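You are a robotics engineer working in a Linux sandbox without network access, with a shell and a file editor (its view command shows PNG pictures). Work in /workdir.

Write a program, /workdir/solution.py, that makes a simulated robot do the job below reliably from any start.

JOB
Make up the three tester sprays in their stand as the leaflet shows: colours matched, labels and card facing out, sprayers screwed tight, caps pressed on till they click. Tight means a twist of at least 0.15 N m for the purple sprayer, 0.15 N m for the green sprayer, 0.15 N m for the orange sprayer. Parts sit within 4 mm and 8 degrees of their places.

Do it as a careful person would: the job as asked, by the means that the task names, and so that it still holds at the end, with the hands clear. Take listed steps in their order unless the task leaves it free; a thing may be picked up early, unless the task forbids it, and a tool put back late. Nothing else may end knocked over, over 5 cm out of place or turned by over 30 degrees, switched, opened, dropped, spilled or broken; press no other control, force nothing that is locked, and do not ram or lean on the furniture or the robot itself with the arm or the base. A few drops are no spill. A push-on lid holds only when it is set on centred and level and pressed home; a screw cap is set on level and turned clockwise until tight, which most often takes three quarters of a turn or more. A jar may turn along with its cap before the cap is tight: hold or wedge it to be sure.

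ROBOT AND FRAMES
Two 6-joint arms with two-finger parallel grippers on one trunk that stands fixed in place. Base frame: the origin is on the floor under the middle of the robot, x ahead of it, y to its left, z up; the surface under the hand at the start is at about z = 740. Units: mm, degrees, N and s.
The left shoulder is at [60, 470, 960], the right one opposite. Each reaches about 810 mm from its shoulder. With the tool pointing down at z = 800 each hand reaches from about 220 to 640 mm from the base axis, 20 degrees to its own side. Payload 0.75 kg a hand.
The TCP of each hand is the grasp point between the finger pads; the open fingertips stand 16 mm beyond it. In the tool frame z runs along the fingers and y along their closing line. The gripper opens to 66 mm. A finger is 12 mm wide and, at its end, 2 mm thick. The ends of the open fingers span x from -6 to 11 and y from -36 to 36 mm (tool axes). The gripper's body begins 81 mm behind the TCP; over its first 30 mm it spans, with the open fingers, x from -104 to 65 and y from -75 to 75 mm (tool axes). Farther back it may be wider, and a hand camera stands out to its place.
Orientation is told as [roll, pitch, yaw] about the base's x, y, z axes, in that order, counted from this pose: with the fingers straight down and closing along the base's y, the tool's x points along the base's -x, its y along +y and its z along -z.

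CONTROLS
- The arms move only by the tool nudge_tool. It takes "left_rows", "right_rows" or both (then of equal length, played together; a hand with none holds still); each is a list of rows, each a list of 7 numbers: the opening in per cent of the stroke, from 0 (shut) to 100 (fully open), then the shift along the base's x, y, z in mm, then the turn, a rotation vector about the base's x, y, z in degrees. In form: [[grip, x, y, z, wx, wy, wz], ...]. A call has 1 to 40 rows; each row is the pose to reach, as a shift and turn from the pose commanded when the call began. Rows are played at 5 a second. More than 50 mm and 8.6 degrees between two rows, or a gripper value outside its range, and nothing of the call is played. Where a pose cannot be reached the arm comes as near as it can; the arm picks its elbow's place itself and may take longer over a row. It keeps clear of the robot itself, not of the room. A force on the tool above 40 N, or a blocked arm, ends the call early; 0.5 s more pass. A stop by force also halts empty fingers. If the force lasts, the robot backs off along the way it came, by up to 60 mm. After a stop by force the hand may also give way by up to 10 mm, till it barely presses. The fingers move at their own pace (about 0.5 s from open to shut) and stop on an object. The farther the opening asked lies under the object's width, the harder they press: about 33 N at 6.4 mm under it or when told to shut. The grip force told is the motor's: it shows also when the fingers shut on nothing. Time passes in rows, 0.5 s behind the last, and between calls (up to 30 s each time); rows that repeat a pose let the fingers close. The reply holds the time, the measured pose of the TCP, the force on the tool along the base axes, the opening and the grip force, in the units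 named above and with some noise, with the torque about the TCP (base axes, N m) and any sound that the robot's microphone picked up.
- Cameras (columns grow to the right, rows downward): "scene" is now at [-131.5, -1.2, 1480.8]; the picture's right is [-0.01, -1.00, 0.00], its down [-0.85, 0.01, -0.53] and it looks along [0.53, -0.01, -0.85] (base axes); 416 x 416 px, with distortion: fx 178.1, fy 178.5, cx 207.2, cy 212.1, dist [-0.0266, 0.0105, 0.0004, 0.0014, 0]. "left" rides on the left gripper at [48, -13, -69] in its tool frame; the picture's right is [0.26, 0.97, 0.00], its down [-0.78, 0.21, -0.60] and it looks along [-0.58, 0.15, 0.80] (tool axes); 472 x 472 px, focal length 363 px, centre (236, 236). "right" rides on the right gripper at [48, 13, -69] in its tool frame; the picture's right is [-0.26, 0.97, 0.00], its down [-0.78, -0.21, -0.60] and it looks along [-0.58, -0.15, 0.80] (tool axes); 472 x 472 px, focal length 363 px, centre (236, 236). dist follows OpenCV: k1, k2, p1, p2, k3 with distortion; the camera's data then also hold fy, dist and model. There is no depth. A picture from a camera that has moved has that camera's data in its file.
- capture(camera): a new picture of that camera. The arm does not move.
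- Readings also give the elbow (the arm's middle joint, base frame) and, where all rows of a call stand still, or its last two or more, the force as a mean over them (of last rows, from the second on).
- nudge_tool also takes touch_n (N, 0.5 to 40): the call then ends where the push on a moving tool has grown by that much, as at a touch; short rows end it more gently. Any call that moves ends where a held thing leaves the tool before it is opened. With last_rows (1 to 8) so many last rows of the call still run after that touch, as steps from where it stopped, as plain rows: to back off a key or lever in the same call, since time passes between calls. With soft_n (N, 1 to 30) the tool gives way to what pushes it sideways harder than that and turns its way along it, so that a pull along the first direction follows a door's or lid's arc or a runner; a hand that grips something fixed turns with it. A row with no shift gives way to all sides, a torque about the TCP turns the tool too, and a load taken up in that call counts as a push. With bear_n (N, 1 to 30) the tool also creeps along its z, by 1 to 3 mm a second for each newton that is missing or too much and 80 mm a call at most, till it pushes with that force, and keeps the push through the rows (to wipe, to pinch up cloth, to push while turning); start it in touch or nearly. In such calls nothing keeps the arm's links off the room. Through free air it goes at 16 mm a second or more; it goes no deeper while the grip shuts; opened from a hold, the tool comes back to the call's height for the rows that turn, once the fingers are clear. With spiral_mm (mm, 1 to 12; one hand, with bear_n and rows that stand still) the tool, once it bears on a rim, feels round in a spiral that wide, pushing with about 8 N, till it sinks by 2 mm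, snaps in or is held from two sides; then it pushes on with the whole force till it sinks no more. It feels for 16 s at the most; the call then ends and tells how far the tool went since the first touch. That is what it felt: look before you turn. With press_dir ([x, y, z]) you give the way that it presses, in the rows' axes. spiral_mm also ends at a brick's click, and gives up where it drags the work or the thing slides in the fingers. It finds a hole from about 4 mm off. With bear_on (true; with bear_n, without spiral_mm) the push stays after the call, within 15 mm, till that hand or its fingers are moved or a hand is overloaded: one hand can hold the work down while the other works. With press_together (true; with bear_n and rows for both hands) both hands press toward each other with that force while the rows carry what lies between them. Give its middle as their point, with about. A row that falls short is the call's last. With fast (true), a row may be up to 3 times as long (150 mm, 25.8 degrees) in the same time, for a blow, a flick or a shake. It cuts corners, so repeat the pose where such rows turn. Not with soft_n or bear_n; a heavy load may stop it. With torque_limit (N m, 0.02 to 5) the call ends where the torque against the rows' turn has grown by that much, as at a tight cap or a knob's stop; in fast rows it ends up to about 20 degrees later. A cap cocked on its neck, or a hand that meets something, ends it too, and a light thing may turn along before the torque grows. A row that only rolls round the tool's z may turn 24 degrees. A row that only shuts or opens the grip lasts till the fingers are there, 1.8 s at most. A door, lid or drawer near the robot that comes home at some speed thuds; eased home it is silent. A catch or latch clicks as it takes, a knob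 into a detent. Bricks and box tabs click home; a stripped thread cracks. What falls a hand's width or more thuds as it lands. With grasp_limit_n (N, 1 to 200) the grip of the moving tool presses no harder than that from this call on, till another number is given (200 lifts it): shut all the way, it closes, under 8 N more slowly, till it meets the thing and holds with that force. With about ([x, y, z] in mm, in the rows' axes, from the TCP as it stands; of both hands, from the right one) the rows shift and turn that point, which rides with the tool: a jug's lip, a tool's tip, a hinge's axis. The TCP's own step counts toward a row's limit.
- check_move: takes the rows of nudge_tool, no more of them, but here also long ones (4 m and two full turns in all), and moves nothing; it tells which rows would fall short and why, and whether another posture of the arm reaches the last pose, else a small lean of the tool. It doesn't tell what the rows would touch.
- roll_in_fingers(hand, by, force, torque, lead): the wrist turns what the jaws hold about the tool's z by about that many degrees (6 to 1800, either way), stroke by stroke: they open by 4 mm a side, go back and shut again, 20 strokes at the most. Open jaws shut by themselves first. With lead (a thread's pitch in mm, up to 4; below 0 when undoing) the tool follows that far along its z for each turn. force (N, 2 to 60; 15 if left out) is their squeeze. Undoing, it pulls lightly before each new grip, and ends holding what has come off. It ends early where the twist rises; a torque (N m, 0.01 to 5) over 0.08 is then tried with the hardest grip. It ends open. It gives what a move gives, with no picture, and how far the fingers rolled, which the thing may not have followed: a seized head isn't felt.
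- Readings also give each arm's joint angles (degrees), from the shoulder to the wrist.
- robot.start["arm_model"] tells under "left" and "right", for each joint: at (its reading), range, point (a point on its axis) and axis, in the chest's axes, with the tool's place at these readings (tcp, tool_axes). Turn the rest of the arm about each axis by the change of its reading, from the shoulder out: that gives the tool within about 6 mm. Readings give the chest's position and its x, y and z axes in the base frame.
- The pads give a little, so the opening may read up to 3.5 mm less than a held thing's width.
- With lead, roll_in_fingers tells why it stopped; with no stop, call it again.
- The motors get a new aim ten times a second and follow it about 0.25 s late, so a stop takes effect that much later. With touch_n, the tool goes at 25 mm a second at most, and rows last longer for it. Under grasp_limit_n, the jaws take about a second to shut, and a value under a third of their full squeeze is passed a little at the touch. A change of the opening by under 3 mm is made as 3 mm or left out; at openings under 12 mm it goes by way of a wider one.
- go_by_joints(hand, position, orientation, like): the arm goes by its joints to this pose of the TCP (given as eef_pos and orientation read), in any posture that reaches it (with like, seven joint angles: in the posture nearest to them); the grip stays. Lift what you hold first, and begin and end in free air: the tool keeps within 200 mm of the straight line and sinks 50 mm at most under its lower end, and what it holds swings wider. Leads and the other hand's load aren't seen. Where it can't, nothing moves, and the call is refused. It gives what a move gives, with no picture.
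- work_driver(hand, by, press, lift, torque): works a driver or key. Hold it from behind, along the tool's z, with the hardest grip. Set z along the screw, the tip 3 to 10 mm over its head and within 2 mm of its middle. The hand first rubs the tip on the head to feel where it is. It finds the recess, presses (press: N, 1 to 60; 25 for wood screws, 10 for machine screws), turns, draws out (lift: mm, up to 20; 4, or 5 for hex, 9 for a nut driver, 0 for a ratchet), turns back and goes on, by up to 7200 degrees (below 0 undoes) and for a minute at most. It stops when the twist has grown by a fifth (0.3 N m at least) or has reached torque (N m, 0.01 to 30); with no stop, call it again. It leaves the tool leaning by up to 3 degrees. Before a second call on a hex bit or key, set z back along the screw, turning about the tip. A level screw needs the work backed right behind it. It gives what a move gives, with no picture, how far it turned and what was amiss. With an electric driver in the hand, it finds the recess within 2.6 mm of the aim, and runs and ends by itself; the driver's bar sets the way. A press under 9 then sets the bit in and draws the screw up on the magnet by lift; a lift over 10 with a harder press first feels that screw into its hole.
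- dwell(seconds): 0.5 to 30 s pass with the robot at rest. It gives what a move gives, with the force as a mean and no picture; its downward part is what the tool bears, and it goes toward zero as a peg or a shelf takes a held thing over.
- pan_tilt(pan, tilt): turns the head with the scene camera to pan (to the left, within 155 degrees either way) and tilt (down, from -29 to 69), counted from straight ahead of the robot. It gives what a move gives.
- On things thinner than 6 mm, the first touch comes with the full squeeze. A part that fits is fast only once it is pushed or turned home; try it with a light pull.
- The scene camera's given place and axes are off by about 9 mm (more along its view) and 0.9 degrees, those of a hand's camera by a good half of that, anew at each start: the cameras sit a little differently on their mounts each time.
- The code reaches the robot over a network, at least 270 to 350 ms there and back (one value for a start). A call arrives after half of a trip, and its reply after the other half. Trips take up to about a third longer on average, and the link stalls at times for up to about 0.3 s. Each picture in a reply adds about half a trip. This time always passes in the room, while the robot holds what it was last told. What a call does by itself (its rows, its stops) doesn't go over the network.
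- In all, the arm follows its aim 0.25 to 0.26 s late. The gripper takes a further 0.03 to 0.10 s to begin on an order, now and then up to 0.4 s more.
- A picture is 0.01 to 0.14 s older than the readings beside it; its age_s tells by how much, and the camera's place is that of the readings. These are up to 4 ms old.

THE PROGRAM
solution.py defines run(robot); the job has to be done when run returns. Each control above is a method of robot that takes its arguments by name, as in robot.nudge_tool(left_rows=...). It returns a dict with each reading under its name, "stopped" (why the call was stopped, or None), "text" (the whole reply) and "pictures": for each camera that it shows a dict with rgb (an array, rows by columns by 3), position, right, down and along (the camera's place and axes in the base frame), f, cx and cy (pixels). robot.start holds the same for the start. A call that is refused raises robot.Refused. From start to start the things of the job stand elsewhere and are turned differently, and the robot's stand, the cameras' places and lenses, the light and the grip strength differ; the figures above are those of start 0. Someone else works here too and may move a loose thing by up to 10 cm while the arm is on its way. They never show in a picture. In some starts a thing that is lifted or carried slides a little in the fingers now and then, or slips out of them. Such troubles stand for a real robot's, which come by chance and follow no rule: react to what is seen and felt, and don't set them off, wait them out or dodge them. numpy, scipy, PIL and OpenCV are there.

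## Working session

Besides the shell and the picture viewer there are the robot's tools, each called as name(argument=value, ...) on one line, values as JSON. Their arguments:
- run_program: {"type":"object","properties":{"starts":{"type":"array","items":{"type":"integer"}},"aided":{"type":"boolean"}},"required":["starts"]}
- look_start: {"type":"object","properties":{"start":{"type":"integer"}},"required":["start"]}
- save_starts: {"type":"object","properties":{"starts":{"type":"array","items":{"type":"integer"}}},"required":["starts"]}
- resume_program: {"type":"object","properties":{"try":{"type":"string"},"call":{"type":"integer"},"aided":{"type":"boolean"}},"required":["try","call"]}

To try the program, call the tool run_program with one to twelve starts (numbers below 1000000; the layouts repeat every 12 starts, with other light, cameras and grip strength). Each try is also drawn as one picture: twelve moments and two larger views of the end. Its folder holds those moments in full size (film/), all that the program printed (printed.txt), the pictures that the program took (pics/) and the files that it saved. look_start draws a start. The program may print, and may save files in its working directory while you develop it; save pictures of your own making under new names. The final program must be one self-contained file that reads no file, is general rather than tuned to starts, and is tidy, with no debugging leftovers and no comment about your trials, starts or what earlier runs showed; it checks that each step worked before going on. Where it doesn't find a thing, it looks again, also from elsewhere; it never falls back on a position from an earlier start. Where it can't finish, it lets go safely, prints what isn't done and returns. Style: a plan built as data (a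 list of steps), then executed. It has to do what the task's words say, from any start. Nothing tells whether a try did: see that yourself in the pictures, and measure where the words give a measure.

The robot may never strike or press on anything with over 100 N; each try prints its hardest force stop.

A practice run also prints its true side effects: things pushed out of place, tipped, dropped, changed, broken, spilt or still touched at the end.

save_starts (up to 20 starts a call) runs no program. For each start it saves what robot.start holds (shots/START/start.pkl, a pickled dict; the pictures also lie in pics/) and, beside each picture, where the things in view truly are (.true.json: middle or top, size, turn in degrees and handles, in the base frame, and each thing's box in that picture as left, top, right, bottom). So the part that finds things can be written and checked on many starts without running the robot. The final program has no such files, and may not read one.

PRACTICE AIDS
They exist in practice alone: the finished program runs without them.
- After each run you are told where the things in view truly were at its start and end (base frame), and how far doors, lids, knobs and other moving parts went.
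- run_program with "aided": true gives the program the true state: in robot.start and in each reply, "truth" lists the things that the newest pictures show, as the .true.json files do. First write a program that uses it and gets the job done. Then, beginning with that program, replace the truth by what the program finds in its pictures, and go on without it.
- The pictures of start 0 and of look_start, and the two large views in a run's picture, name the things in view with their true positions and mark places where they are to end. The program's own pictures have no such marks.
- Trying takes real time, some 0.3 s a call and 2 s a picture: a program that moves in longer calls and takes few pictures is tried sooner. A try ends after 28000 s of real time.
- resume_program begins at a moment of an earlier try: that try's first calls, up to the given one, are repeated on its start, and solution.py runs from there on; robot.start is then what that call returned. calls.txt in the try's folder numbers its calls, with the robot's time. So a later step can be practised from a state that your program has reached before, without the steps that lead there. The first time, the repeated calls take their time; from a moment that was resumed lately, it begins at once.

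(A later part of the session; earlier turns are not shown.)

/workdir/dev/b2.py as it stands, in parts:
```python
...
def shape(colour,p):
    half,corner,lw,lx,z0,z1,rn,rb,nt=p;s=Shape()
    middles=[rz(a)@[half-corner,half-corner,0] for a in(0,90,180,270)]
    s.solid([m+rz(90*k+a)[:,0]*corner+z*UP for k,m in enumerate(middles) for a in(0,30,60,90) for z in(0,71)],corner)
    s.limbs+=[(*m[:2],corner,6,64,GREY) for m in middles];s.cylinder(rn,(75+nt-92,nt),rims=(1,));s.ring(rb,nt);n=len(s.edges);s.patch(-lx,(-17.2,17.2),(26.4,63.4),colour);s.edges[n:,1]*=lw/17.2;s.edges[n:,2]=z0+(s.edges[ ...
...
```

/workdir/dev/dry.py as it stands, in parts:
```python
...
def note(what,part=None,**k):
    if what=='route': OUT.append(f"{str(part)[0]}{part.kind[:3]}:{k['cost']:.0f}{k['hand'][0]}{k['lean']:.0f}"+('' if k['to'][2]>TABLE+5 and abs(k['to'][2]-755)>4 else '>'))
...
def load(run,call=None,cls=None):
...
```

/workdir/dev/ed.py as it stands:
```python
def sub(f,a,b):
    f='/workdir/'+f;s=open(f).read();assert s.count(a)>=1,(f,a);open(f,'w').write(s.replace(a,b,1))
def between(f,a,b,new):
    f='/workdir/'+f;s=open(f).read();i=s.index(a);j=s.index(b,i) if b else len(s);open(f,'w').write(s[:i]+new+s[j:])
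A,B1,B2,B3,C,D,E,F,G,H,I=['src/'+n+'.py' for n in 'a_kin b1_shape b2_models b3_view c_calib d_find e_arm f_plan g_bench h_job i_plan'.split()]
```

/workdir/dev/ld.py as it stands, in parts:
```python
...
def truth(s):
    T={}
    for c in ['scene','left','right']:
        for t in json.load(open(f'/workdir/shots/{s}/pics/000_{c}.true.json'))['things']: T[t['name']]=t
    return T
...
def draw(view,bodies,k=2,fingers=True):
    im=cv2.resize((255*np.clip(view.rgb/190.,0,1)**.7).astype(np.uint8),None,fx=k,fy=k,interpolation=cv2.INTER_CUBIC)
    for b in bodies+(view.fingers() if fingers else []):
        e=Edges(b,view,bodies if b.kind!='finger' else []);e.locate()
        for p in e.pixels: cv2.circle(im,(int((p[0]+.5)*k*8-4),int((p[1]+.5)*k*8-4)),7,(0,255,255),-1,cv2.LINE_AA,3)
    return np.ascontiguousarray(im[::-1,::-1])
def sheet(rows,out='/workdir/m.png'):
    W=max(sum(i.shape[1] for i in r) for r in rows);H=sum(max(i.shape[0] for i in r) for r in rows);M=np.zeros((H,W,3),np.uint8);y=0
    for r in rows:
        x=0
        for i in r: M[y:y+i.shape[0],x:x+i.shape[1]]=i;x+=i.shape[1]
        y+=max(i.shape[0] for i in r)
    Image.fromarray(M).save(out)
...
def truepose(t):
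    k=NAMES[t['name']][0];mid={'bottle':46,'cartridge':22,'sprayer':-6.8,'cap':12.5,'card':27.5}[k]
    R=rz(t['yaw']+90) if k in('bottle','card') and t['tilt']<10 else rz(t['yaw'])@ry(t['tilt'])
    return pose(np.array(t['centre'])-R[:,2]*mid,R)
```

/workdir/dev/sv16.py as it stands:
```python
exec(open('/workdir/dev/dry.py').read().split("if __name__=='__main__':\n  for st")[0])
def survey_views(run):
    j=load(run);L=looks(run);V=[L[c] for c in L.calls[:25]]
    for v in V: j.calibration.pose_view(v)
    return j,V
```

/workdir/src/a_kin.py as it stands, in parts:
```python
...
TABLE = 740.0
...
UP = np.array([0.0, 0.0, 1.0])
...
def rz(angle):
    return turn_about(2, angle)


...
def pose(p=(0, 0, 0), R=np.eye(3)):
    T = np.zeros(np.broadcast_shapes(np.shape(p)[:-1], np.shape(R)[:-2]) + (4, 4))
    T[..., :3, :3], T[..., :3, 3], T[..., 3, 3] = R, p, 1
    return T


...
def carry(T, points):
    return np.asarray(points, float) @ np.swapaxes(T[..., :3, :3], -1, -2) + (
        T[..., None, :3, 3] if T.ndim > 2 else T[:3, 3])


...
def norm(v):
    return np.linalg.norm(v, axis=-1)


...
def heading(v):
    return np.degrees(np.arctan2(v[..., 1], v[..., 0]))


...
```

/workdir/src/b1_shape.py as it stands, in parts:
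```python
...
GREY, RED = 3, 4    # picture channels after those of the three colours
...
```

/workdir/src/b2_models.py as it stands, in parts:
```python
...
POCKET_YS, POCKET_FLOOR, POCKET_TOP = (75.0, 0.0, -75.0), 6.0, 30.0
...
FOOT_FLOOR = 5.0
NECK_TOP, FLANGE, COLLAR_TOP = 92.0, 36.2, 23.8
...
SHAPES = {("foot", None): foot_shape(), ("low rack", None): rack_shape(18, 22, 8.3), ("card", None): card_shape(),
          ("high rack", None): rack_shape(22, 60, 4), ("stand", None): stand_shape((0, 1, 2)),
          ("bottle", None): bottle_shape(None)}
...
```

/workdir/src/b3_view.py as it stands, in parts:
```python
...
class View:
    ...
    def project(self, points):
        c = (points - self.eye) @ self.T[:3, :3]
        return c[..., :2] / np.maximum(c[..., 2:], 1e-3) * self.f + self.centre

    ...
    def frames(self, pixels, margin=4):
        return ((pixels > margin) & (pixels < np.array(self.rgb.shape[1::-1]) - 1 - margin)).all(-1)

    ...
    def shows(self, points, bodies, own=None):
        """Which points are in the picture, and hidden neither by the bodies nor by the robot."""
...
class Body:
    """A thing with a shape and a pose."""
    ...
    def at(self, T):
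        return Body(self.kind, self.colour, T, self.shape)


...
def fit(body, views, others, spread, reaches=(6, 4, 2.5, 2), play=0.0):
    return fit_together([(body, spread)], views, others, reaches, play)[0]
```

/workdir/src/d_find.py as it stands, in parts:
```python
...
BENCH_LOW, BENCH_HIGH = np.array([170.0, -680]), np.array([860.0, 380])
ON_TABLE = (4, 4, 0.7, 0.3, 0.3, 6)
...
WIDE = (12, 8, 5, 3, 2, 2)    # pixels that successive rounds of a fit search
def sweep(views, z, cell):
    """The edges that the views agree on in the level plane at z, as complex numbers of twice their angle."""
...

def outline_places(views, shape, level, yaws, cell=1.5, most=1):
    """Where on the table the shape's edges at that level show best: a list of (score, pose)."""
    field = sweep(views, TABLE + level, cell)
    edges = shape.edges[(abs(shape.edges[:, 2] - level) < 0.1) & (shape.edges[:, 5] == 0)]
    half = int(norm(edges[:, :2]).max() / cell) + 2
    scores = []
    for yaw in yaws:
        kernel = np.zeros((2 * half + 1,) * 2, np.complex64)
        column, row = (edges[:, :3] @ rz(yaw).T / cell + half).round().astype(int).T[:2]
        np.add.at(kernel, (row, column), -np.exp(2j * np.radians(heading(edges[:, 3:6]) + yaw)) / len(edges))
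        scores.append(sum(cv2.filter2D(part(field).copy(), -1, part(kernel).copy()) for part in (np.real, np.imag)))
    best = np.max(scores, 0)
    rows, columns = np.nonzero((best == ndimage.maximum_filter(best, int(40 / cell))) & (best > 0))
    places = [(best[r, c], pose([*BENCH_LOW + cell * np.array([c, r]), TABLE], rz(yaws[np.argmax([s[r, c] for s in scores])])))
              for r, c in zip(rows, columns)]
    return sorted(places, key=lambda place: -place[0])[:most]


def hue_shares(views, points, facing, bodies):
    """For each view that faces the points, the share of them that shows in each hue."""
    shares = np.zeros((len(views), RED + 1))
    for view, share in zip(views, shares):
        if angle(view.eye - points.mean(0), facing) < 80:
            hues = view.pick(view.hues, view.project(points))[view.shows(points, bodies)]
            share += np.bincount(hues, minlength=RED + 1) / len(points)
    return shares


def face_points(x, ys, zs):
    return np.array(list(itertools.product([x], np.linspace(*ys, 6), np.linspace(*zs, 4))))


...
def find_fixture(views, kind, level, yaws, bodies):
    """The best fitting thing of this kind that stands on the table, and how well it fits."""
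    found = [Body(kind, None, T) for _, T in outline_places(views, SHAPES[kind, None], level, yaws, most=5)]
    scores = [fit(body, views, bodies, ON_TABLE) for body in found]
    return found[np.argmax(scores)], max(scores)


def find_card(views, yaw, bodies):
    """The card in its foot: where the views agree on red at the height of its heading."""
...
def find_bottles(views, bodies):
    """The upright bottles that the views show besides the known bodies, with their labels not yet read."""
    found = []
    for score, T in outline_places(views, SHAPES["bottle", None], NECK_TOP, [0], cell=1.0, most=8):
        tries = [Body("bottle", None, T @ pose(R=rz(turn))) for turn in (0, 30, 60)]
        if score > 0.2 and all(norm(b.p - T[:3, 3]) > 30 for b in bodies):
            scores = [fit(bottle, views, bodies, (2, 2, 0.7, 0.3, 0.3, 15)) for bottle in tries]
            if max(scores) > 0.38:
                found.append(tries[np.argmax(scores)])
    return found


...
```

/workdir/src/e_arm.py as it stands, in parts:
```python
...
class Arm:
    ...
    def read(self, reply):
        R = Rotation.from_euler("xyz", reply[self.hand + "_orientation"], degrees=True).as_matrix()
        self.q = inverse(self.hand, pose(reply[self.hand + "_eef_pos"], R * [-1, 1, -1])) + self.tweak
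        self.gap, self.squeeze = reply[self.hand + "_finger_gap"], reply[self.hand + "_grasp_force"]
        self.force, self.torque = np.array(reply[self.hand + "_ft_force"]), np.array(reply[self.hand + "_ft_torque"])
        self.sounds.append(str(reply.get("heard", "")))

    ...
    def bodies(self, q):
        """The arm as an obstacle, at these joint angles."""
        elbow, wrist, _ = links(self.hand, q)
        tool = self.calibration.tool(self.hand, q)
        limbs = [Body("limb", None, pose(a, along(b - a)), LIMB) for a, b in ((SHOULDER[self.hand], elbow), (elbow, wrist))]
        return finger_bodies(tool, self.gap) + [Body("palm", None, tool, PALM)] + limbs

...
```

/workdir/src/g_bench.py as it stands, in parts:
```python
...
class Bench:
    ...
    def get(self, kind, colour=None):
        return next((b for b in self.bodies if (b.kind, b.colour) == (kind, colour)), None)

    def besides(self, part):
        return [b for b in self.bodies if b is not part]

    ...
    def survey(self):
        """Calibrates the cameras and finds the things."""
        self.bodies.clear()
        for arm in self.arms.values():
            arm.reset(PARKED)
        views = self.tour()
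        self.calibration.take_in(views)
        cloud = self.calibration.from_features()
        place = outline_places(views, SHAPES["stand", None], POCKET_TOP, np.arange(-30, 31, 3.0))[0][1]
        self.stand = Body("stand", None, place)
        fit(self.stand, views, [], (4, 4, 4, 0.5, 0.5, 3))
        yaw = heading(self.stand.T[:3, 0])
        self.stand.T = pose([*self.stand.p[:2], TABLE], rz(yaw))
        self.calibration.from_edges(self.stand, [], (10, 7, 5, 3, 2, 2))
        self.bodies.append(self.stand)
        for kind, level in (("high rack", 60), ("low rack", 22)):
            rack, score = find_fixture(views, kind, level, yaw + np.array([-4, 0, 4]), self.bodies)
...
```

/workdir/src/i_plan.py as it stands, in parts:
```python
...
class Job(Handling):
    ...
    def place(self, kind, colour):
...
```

View /workdir/m.png

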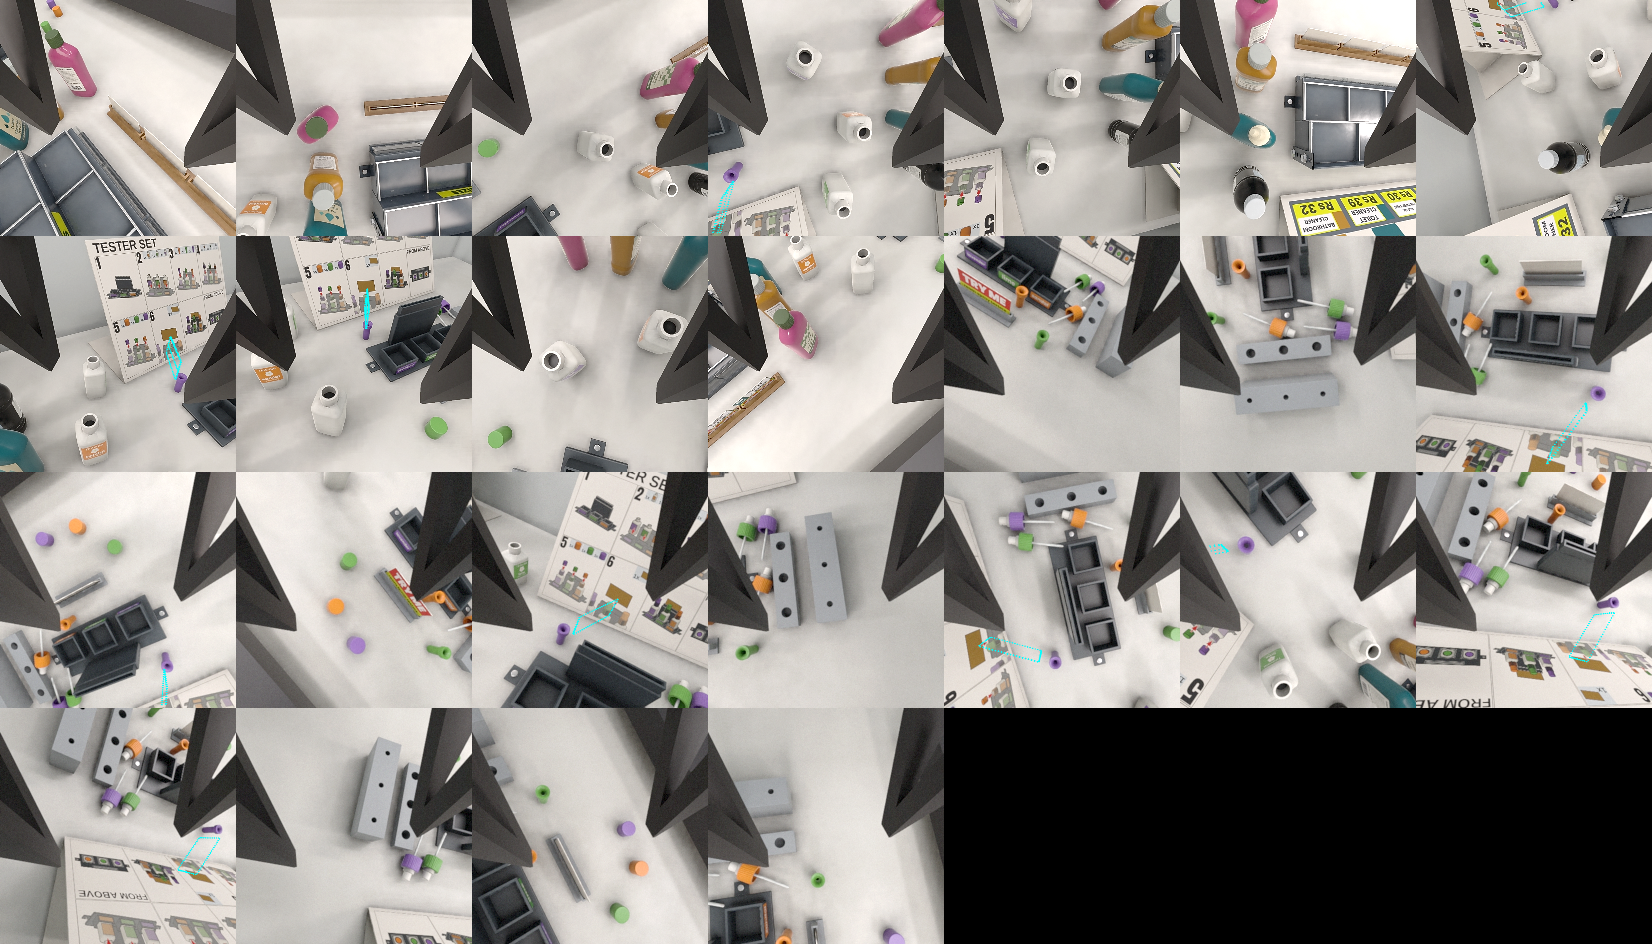

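```bash
cd /workdir && cat > /tmp/t1.py <<'EOF'
exec(open('/workdir/dev/sv16.py').read())
for st in range(48,60):
    j,V=survey_views(f'016_start{st}');B=[b for b in j.bodies if b.kind in('stand','high rack','low rack')];t0=time.time()
    t=np.array(j.truth['card',None]['centre']);o=[]
    for s,T in outline_places(V,SHAPES['foot',None],24,np.arange(0,180,6.),most=8):
        foot=Body('foot',None,T);f=fit(foot,V,B,ON_TABLE)
        cards=[Body('card',None,foot.T@pose(FOOT_FLOOR*UP,rz(k))) for k in(0,180)]
        sc=[fit(c,V,B+[foot],(1,2,1,.5,3,1)) for c in cards]
        o.append(f'{norm(T[:2,3]-t[:2]):.0f}:{s:.2f},{f:.2f},{max(sc):.2f}/{min(sc):.2f}'+(f'({heading(cards[np.argmax(sc)].T[:3,0]):.0f})' if f>.4 else ''))
    print(st%12,'%.0fs'%(time.time()-t0),' '.join(o[:6]),flush=True)
EOF
python3 /tmp/t1.py
```

```text
0 3s 222:0.56,0.15,0.09/0.07 81:0.46,0.17,0.15/0.12 2:0.43,0.61,0.73/0.54(0) 80:0.39,0.22,0.18/0.12 314:0.38,0.13,0.10/0.06 353:0.38,0.26,0.03/0.01
1 4s 220:0.55,0.14,0.05/0.05 3:0.49,0.50,0.59/0.40(0) 79:0.47,0.13,0.13/0.12 73:0.43,0.14,0.18/0.14 309:0.38,0.14,0.10/0.09 308:0.37,0.15,0.18/0.08
2 3s 231:0.49,0.13,0.06/0.05 76:0.48,0.17,0.14/0.14 73:0.46,0.22,0.23/0.16 14:0.42,0.30,0.48/0.24 572:0.42,0.13,0.25/0.02 568:0.40,0.15,0.13/0.05
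3 4s 232:0.52,0.07,0.13/0.11 83:0.45,0.21,0.20/0.14 7:0.44,0.29,0.36/0.23 85:0.43,0.18,0.16/0.13 574:0.39,0.30,0.31/0.03 140:0.36,0.11,0.10/0.08
4 4s 235:0.56,0.13,0.06/0.05 7:0.46,0.55,0.62/0.35(-1) 81:0.40,0.18,0.13/0.12 323:0.36,0.20,0.08/0.06 315:0.36,0.17,0.10/0.06 139:0.35,0.14,0.10/0.08
5 4s 239:0.52,0.13,0.08/0.08 78:0.46,0.11,0.14/0.10 76:0.44,0.19,0.21/0.18 6:0.41,0.26,0.50/0.33 576:0.40,0.14,0.02/0.00 384:0.38,0.35,0.05/0.01
6 4s 232:0.50,0.11,0.12/0.09 85:0.48,0.20,0.14/0.14 8:0.42,0.54,0.64/0.43(-0) 84:0.39,0.18,0.19/0.14 270:0.38,0.17,0.10/0.06 299:0.37,0.17,0.10/0.06
7 4s 227:0.53,0.08,0.09/0.09 82:0.50,0.17,0.16/0.16 86:0.45,0.21,0.21/0.12 2:0.43,0.58,0.70/0.50(-0) 238:0.39,0.25,0.08/0.05 307:0.35,0.27,0.05/0.04
8 3s 233:0.55,0.12,0.07/0.05 581:0.51,0.24,0.22/0.18 593:0.49,0.40,0.33/0.25(180) 66:0.45,0.23,0.14/0.12 6:0.44,0.53,0.63/0.32(-0) 579:0.44,0.34,0.18/0.15
9 4s 230:0.55,0.09,0.05/0.05 71:0.50,0.12,0.15/0.11 74:0.44,0.14,0.16/0.13 6:0.42,0.30,0.21/0.15 284:0.40,0.18,0.11/0.06 302:0.39,0.15,0.11/0.07
10 4s 225:0.58,0.09,0.08/0.07 3:0.49,0.54,0.66/0.34(0) 82:0.47,0.20,0.15/0.14 80:0.43,0.20,0.11/0.10 558:0.39,0.21,0.03/0.02 139:0.38,0.13,0.08/0.07
11 4s 244:0.53,0.14,0.18/0.09 8:0.49,0.50,0.62/0.33(-0) 76:0.45,0.23,0.21/0.17 76:0.44,0.23,0.13/0.12 307:0.41,0.15,0.02/0.01 549:0.41,0.26,0.00/0.00
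```

```bash
cd /workdir && cp -r src bak/src_1830 && python3 - <<'EOF'
exec(open('dev/ed.py').read())
between(D,"def outline_places","def hue_shares",'''def outline_places(views, shape, levels, yaws, cell=1.5, most=1):
    """Where on the table the shape's edges at these levels show best: a list of (score, pose)."""
    scores = 0
    for level in levels:
        field, responses = sweep(views, TABLE + level, cell), []
        edges = shape.edges[(abs(shape.edges[:, 2] - level) < 0.1) & (shape.edges[:, 5] == 0)]
        half = int(norm(edges[:, :2]).max() / cell) + 2
        for yaw in yaws:
            kernel = np.zeros((2 * half + 1,) * 2, np.complex64)
            column, row = (edges[:, :3] @ rz(yaw).T / cell + half).round().astype(int).T[:2]
            np.add.at(kernel, (row, column), -np.exp(2j * np.radians(heading(edges[:, 3:6]) + yaw)) / len(edges))
            responses.append(sum(cv2.filter2D(part(field).copy(), -1, part(kernel).copy()) for part in (np.real, np.imag)))
        scores = scores + np.array(responses) / len(levels)
    best = scores.max(0)
    peaks = np.argwhere((best == ndimage.maximum_filter(best, int(40 / cell))) & (best > 0))
    places = [(best[r, c], pose([*BENCH_LOW + cell * np.array([c, r]), TABLE], rz(yaws[scores[:, r, c].argmax()]))) for r, c in peaks]
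    return sorted(places, key=lambda place: -place[0])[:most]


''')
sub(D,"SHAPES[kind, None], level, yaws, most=5","SHAPES[kind, None], [level], yaws, most=5")
sub(D,"None], NECK_TOP, [0], cell","None], [NECK_TOP], [0], cell")
sub(G,"POCKET_TOP, np.arange(-30","[POCKET_TOP], np.arange(-30")
EOF
cat > /tmp/t1.py <<'EOF'
exec(open('/workdir/dev/sv16.py').read())
ims=[]
for st in range(48,60):
    j,V=survey_views(f'016_start{st}');B=[b for b in j.bodies if b.kind in('stand','high rack','low rack')];t0=time.time()
    t=np.array(j.truth['card',None]['centre']);o=[]
    for s,T in outline_places(V,SHAPES['foot',None],(2.8,24),np.arange(0,180,4.),most=8):
        foot=Body('foot',None,T);f=fit(foot,V,B,ON_TABLE,WIDE[1:])
        cards=[Body('card',None,foot.T@pose(FOOT_FLOOR*UP,rz(k))) for k in(0,180)]
        sc=[fit(c,V,B+[foot],(1,2,1,.5,3,1)) for c in cards]
        o.append(f'{norm(T[:2,3]-t[:2]):.0f}:{s:.2f},{f:.2f},{max(sc):.2f}/{min(sc):.2f}'+(f'({heading(cards[np.argmax(sc)].T[:3,0]):.0f})' if f>.4 else ''))
        if st==57 and norm(T[:2,3]-t[:2])<15:
            for v in V:
                p=v.project(foot.p)
                if v.frames(p,70) and len(ims)<6: 
                    im=draw(v,[foot,cards[np.argmax(sc)]],2,False);x,y=(944-2*p).astype(int);ims.append(im[max(y-180,0):y+180,max(x-220,0):x+220])
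    print(st%12,'%.0fs'%(time.time()-t0),' '.join(o[:6]),flush=True)
sheet([ims[:3],ims[3:]])
EOF
python3 /tmp/t1.py
```

```text
0 7s 3:0.52,0.61,0.73/0.54(0) 330:0.33,0.23,0.14/0.07 309:0.32,0.21,0.16/0.08 223:0.32,0.18,0.07/0.07 49:0.30,0.21,0.16/0.15 356:0.29,0.45,0.21/0.12(171)
1 6s 6:0.52,0.51,0.59/0.41(0) 222:0.33,0.24,0.07/0.05 308:0.32,0.15,0.18/0.08 291:0.31,0.17,0.10/0.05 46:0.31,0.08,0.10/0.09 86:0.30,0.11,0.08/0.07
2 6s 8:0.47,0.54,0.62/0.45(-1) 574:0.32,0.19,0.03/0.01 570:0.32,0.19,0.07/0.01 567:0.31,0.18,0.13/0.01 285:0.30,0.23,0.19/0.01 74:0.30,0.16,0.13/0.13
3 7s 2:0.54,0.58,0.60/0.33(-1) 160:0.31,0.15,0.08/0.06 52:0.31,0.08,0.13/0.13 60:0.30,0.08,0.12/0.12 160:0.30,0.18,0.07/0.04 180:0.28,0.08,0.10/0.08
4 7s 7:0.53,0.54,0.62/0.35(-1) 230:0.32,0.32,0.07/0.06 337:0.30,0.18,0.10/0.07 155:0.28,0.17,0.10/0.07 276:0.27,0.15,0.07/0.05 77:0.27,0.15,0.12/0.09
5 6s 2:0.48,0.48,0.57/0.46(-1) 384:0.41,0.35,0.04/0.01 228:0.31,0.13,0.07/0.06 564:0.30,0.23,0.23/0.10 573:0.30,0.15,0.01/0.00 62:0.30,0.08,0.10/0.10
6 6s 6:0.48,0.55,0.64/0.43(-0) 299:0.33,0.22,0.10/0.05 255:0.33,0.24,0.03/0.03 287:0.33,0.22,0.10/0.05 259:0.33,0.24,0.03/0.03 314:0.33,0.21,0.12/0.07
7 6s 2:0.55,0.58,0.70/0.50(-0) 83:0.32,0.19,0.13/0.11 56:0.32,0.13,0.17/0.16 227:0.30,0.38,0.09/0.09 233:0.29,0.26,0.10/0.06 589:0.28,0.39,0.05/0.01
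8 6s 8:0.52,0.54,0.63/0.32(-0) 561:0.43,0.50,0.42/0.39(-1) 594:0.37,0.40,0.33/0.25 148:0.31,0.18,0.10/0.08 70:0.30,0.25,0.15/0.15 149:0.30,0.15,0.07/0.06
9 7s 8:0.46,0.50,0.59/0.40(-1) 311:0.33,0.22,0.10/0.05 229:0.33,0.09,0.05/0.05 294:0.32,0.22,0.11/0.06 79:0.31,0.13,0.09/0.08 277:0.31,0.21,0.12/0.08
10 6s 3:0.56,0.60,0.66/0.41(-0) 225:0.34,0.35,0.08/0.08 82:0.32,0.18,0.11/0.07 242:0.31,0.11,0.09/0.08 557:0.31,0.23,0.14/0.06 559:0.30,0.20,0.03/0.01
11 5s 4:0.59,0.58,0.62/0.38(-0) 383:0.31,0.15,0.21/0.01 164:0.31,0.23,0.08/0.06 161:0.30,0.18,0.06/0.05 251:0.30,0.22,0.09/0.08 287:0.30,0.18,0.13/0.08
```

View /workdir/m.png

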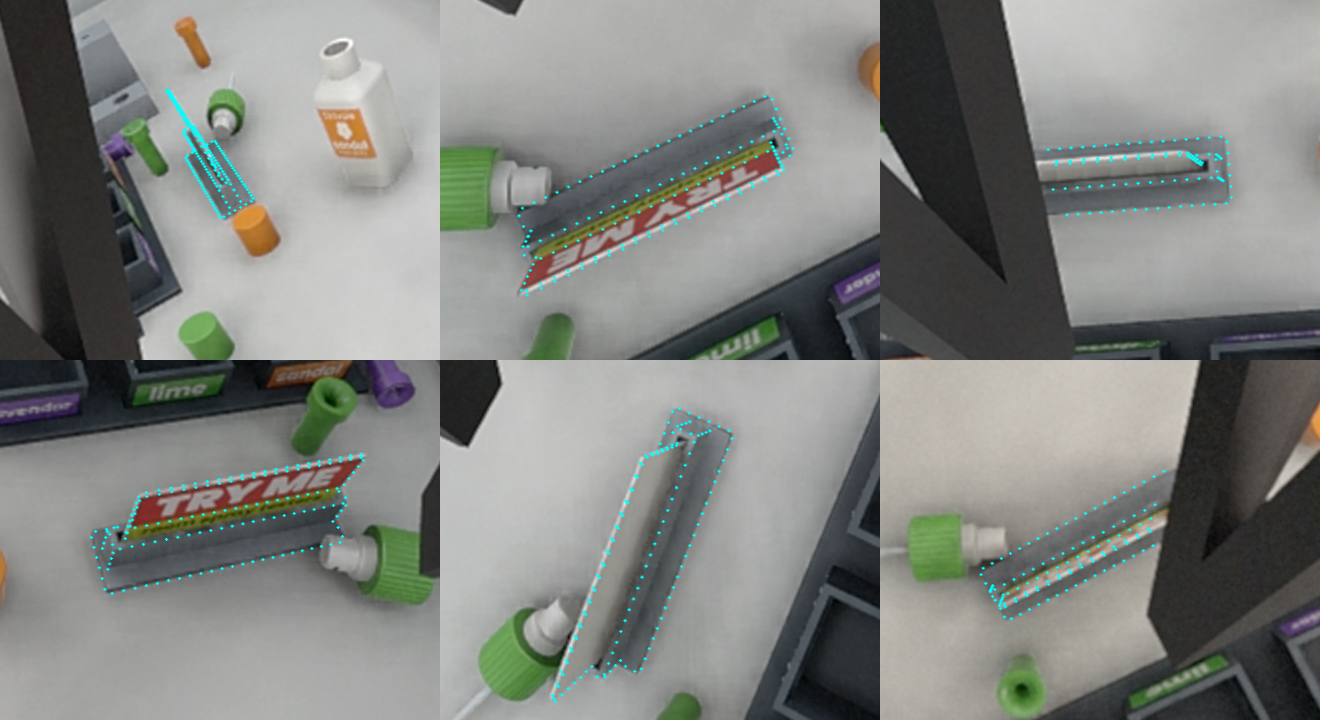

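```bash
cd /workdir && python3 - <<'EOF'
exec(open('dev/ed.py').read())
between(D,"def find_card","def find_bottles",'''def find_card(views, bodies):
    """The card in its foot: how well the two fit, the foot and the card."""
    found = []
    for outline, T in outline_places(views, SHAPES["foot", None], (2.8, 24), np.arange(0, 180, 4.0), most=4):
        foot = Body("foot", None, T)
        merit = outline + fit(foot, views, bodies, ON_TABLE, WIDE[1:])
        for card in (Body("card", None, foot.T @ pose(FOOT_FLOOR * UP, rz(turn))) for turn in (0, 180)):
            score = fit(card, views, bodies + [foot], (1, 2, 1, 0.5, 3, 1))
            red = hue_shares(views, carry(card.T, face_points(-1, (-45, 45), (30, 52))), -card.T[:3, 0], bodies)[:, RED]
            found.append((merit + score + min(red.max(), 0.3), foot, card))
    return max(found, key=lambda entry: entry[0])


''')
between(G,"        card, score = find_card(views, yaw","        self.pockets =",'''        merit, foot, card = find_card(views, self.bodies)
        note("card", card, merit=merit)
        self.bodies += [foot, card] * int(merit > 1.45)
''')
between(G,"            card, score = find_card(views, 0","        else:\n            found = [part for",'''            merit, foot, card = find_card(views, self.besides(self.get("foot")))
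            found = [foot, card] * int(merit > 1.45)
            self.bodies[:] = self.besides(self.get("foot") if found else None)
''')
EOF
cat > /tmp/t1.py <<'EOF'
exec(open('/workdir/dev/sv16.py').read())
ims=[]
for st in range(48,60):
    j,V=survey_views(f'016_start{st}');B=[b for b in j.bodies if b.kind in('stand','high rack','low rack')]
    m,foot,card=find_card(V,B);B+=[foot,card]
    TB={c:j.truth['bottle',c] for c in range(3) if ('bottle',c) in j.truth};o=[]
    for s,T in outline_places(V,SHAPES['bottle',None],[NECK_TOP],[0],cell=1.,most=7):
        c=min(TB,key=lambda c:norm(T[:2,3]-TB[c]['centre'][:2]));d=norm(T[:2,3]-TB[c]['centre'][:2])
        tries=[Body('bottle',None,T@pose(R=rz(k))) for k in(0,30,60)];sc=[fit(b,V,B,(2,2,.7,.3,.3,15)) for b in tries];b=tries[np.argmax(sc)]
        o.append(f'{s:.2f},{max(sc):.2f}'+(f'[{c} yaw{(heading(b.T[:3,0])-TB[c]["yaw"]+45)%90-45:.0f} n{sum(v.shows(carry(b.T,[[0,0,93]]),B)[0] for v in V)}]' if d<20 else ''))
    print(st%12,f'card {m:.2f} {heading(card.T[:3,0]):.0f}',' '.join(o),flush=True)
EOF
python3 /tmp/t1.py
```

```text
0 card 2.16 0 0.73,0.71[0 yaw-1 n6] 0.60,0.58[2 yaw1 n4] 0.51,0.62[1 yaw-0 n2] 0.20,0.14 0.19,0.25 0.18,0.19 0.16,0.23
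1 card 1.92 0 0.74,0.55[2 yaw4 n7] 0.72,0.55[0 yaw0 n5] 0.66,0.50[1 yaw3 n4] 0.18,0.13 0.17,0.10 0.16,0.10 0.16,0.04
2 card 1.94 -1 0.72,0.62[0 yaw-2 n6] 0.71,0.61[2 yaw2 n6] 0.70,0.59[1 yaw-0 n5] 0.20,0.16 0.19,0.13 0.18,0.30 0.18,0.07
3 card 2.03 -1 0.78,0.68[1 yaw-1 n8] 0.69,0.57[2 yaw-8 n4] 0.64,0.57[0 yaw4 n3] 0.21,0.33 0.20,0.38 0.19,0.20 0.18,0.23
4 card 2.00 -1 0.71,0.54[0 yaw1 n7] 0.69,0.52[2 yaw-1 n6] 0.56,0.48[1 yaw2 n2] 0.26,0.14 0.18,0.12 0.17,0.14 0.17,0.08
5 card 1.84 -1 0.73,0.58[2 yaw-0 n9] 0.64,0.53[0 yaw1 n6] 0.58,0.63[1 yaw-6 n2] 0.33,0.29 0.18,0.21 0.17,0.19 0.17,0.21
6 card 1.97 -0 0.71,0.57[2 yaw-8 n5] 0.61,0.47[0 yaw6 n4] 0.19,0.42 0.19,0.17 0.19,0.20 0.18,0.24 0.18,0.54[1 yaw6 n0]
7 card 2.12 -0 0.77,0.80[1 yaw-4 n7] 0.75,0.69[2 yaw0 n9] 0.66,0.66[0 yaw2 n5] 0.21,0.44 0.17,0.18 0.17,0.28 0.16,0.11
8 card 2.00 -0 0.77,0.58[2 yaw-11 n8] 0.73,0.67[1 yaw-1 n6] 0.71,0.65[0 yaw-0 n5] 0.21,0.34 0.20,0.21 0.20,0.24 0.20,0.19
9 card 1.84 -1 0.77,0.65[1 yaw-0 n6] 0.61,0.63[0 yaw-2 n4] 0.55,0.49[2 yaw-1 n3] 0.17,0.17 0.17,0.10 0.17,0.16 0.16,0.17
10 card 2.12 -0 0.74,0.63[1 yaw0 n7] 0.66,0.62[0 yaw9 n4] 0.57,0.62[2 yaw0 n3] 0.19,0.24 0.17,0.28 0.17,0.40 0.16,0.07
11 card 2.09 -0 0.80,0.69[1 yaw-0 n8] 0.68,0.57[0 yaw2 n6] 0.66,0.54[2 yaw-2 n5] 0.22,0.19 0.21,0.19 0.18,0.20 0.18,0.15
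```

```bash
cd /workdir && cat > /tmp/t1.py <<'EOF'
exec(open('/workdir/dev/sv16.py').read())
j,V=survey_views('016_start54')
for z in (92,20):
  print('z',z,'   y:',' '.join(f'{y//10:3d}' for y in range(400,-700,-50)))
  for x in range(850,150,-50):
    P=np.array([[x,y,TABLE+z] for y in range(400,-700,-50)],float)
    print(f'x={x}     ',' '.join(f'{n:3d}' for n in sum(v.shows(P,[])&((P-v.eye)@v.T[:3,2]<430)&((P-v.eye)@v.T[:3,2]>0) for v in V)))
for st in range(48,60):
    J=load(f'016_start{st}');print(st%12,[(k[:3],*map(int,t['centre'][:2])) for (k,c),t in J.truth.items() if t['centre'][1]>130 or t['centre'][0]>660 or t['centre'][1]<-450 or t['centre'][0]<300])
b=Body('bottle',1,truepose(j.truth['bottle',1]))
ims=[draw(v,[b],1,False) for v in V if v.frames(v.project(b.middle),-30) and (b.middle-v.eye)@v.T[:3,2]>0]
sheet([ims[:4],ims[4:8]] if len(ims)>4 else [ims])
EOF
python3 /tmp/t1.py
```

```text
z 92    y:  40  35  30  25  20  15  10   5   0  -5 -10 -15 -20 -25 -30 -35 -40 -45 -50 -55 -60 -65
x=850        0   0   0   1   1   1   1   1   1   0   0   0   0   0   0   0   0   0   0   0   0   0
x=800        0   0   0   1   2   2   2   2   1   1   0   1   1   1   2   2   1   1   1   0   0   0
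x=750        0   0   0   1   2   3   3   4   6   3   4   4   3   4   4   4   2   1   0   0   0   0
x=700        1   1   1   2   2   4   6   6   7   6   6   7   5   4   4   4   3   3   2   2   1   0
x=650        1   1   1   2   2   5   6   5   8   9  10   8   5   6   4   6   4   4   3   2   0   0
x=600        1   2   2   3   2   5   6   6   8   9   9   8   6   7   5   7   7   4   4   4   2   0
x=550        1   3   2   2   4   6   9   9   9   7   6   7   6   8   6   7   6   4   4   4   1   1
x=500        2   3   3   3   5   6   7   9   8   9   7   6   6   7   7   8   5   2   3   5   2   1
x=450        2   3   3   4   4   6   6   5   6   8   6   6   5   6   5   5   3   2   5   5   3   0
x=400        2   3   4   4   3   6   6   5   6   7   4   6   5   4   5   5   5   4   5   4   2   0
x=350        1   3   3   3   4   4   3   2   4   4   5   3   3   3   4   5   4   3   3   3   2   0
x=300        1   3   3   3   4   4   3   2   2   2   3   3   3   2   3   3   2   2   2   2   0   0
x=250        0   1   1   2   3   2   0   1   1   0   1   3   2   1   3   3   2   0   0   0   0   0
x=200        0   0   1   0   1   1   0   0   0   0   1   1   0   0   0   0   0   0   0   0   0   0
z 20    y:  40  35  30  25  20  15  10   5   0  -5 -10 -15 -20 -25 -30 -35 -40 -45 -50 -55 -60 -65
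x=850        0   0   0   2   2   2   1   1   1   2   2   1   1   1   1   1   1   1   1   0   0   0
x=800        0   0   0   2   4   3   2   1   2   1   4   4   2   2   3   3   3   1   1   0   0   0
x=750        1   1   1   2   4   5   5   4   5   4   6   5   5   4   4   4   6   3   2   2   2   2
x=700        1   2   2   2   4   6   7   6   8   7   8   8   5   4   6   7   5   6   4   3   3   2
x=650        1   2   2   3   4   7   7   6   8  11  10   8   7   6   8   7   4   5   4   3   2   1
x=600        3   3   3   5   5   6   8   8  10  13  11   8   7   6   8   7   7   5   4   4   3   0
x=550        3   3   4   6   6   7   8  11  12  16  13   9  10   7  10   8   6   7   4   4   3   2
x=500        3   2   3   5   8   8   8   7   9  14  11   9   7   8  10   9   8   7   5   5   4   3
x=450        3   4   3   4   7   8   8   8   8  10   9  10   6   6   9  10   9   7   5   5   4   4
x=400        3   4   4   5   6   6   4   6   7   8   8   8   9   6   9   6   7   6   6   5   5   4
x=350        4   4   4   5   4   4   4   4   5   6   5   6   6   3   4   5   4   5   5   4   4   3
x=300        2   3   4   4   4   4   3   2   3   5   3   3   3   3   3   3   3   3   2   3   2   1
x=250        1   2   3   3   4   3   2   1   1   1   2   3   2   2   3   3   3   2   0   1   1   1
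x=200        0   0   1   1   2   1   1   1   1   0   2   2   2   0   0   3   2   0   0   0   0   1
0 [('bot', 613, 231), ('bot', 399, 222)]
1 [('bot', 610, 178), ('bot', 452, 224), ('bot', 529, 141), ('cap', 685, 229)]
2 [('bot', 520, 157), ('bot', 604, 134), ('bot', 417, 142), ('spr', 675, -352)]
3 [('spr', 666, -175)]
4 [('bot', 473, 133), ('bot', 694, 225), ('cap', 461, 225), ('cap', 514, 242)]
5 [('bot', 683, 261), ('cap', 545, 186), ('cap', 482, 229)]
6 [('bot', 381, 191), ('bot', 762, 279), ('bot', 530, 173), ('cap', 478, 258)]
7 [('cap', 508, 260), ('cap', 658, 222)]
8 [('bot', 677, 45), ('cap', 278, -222), ('cap', 291, -150)]
9 [('bot', 321, 213), ('cap', 518, 187), ('cap', 511, 132), ('spr', 677, -332)]
10 [('bot', 517, 216), ('cap', 391, 211)]
11 [('bot', 501, 169), ('spr', 482, -547), ('spr', 280, -175), ('cap', 612, 142)]
```

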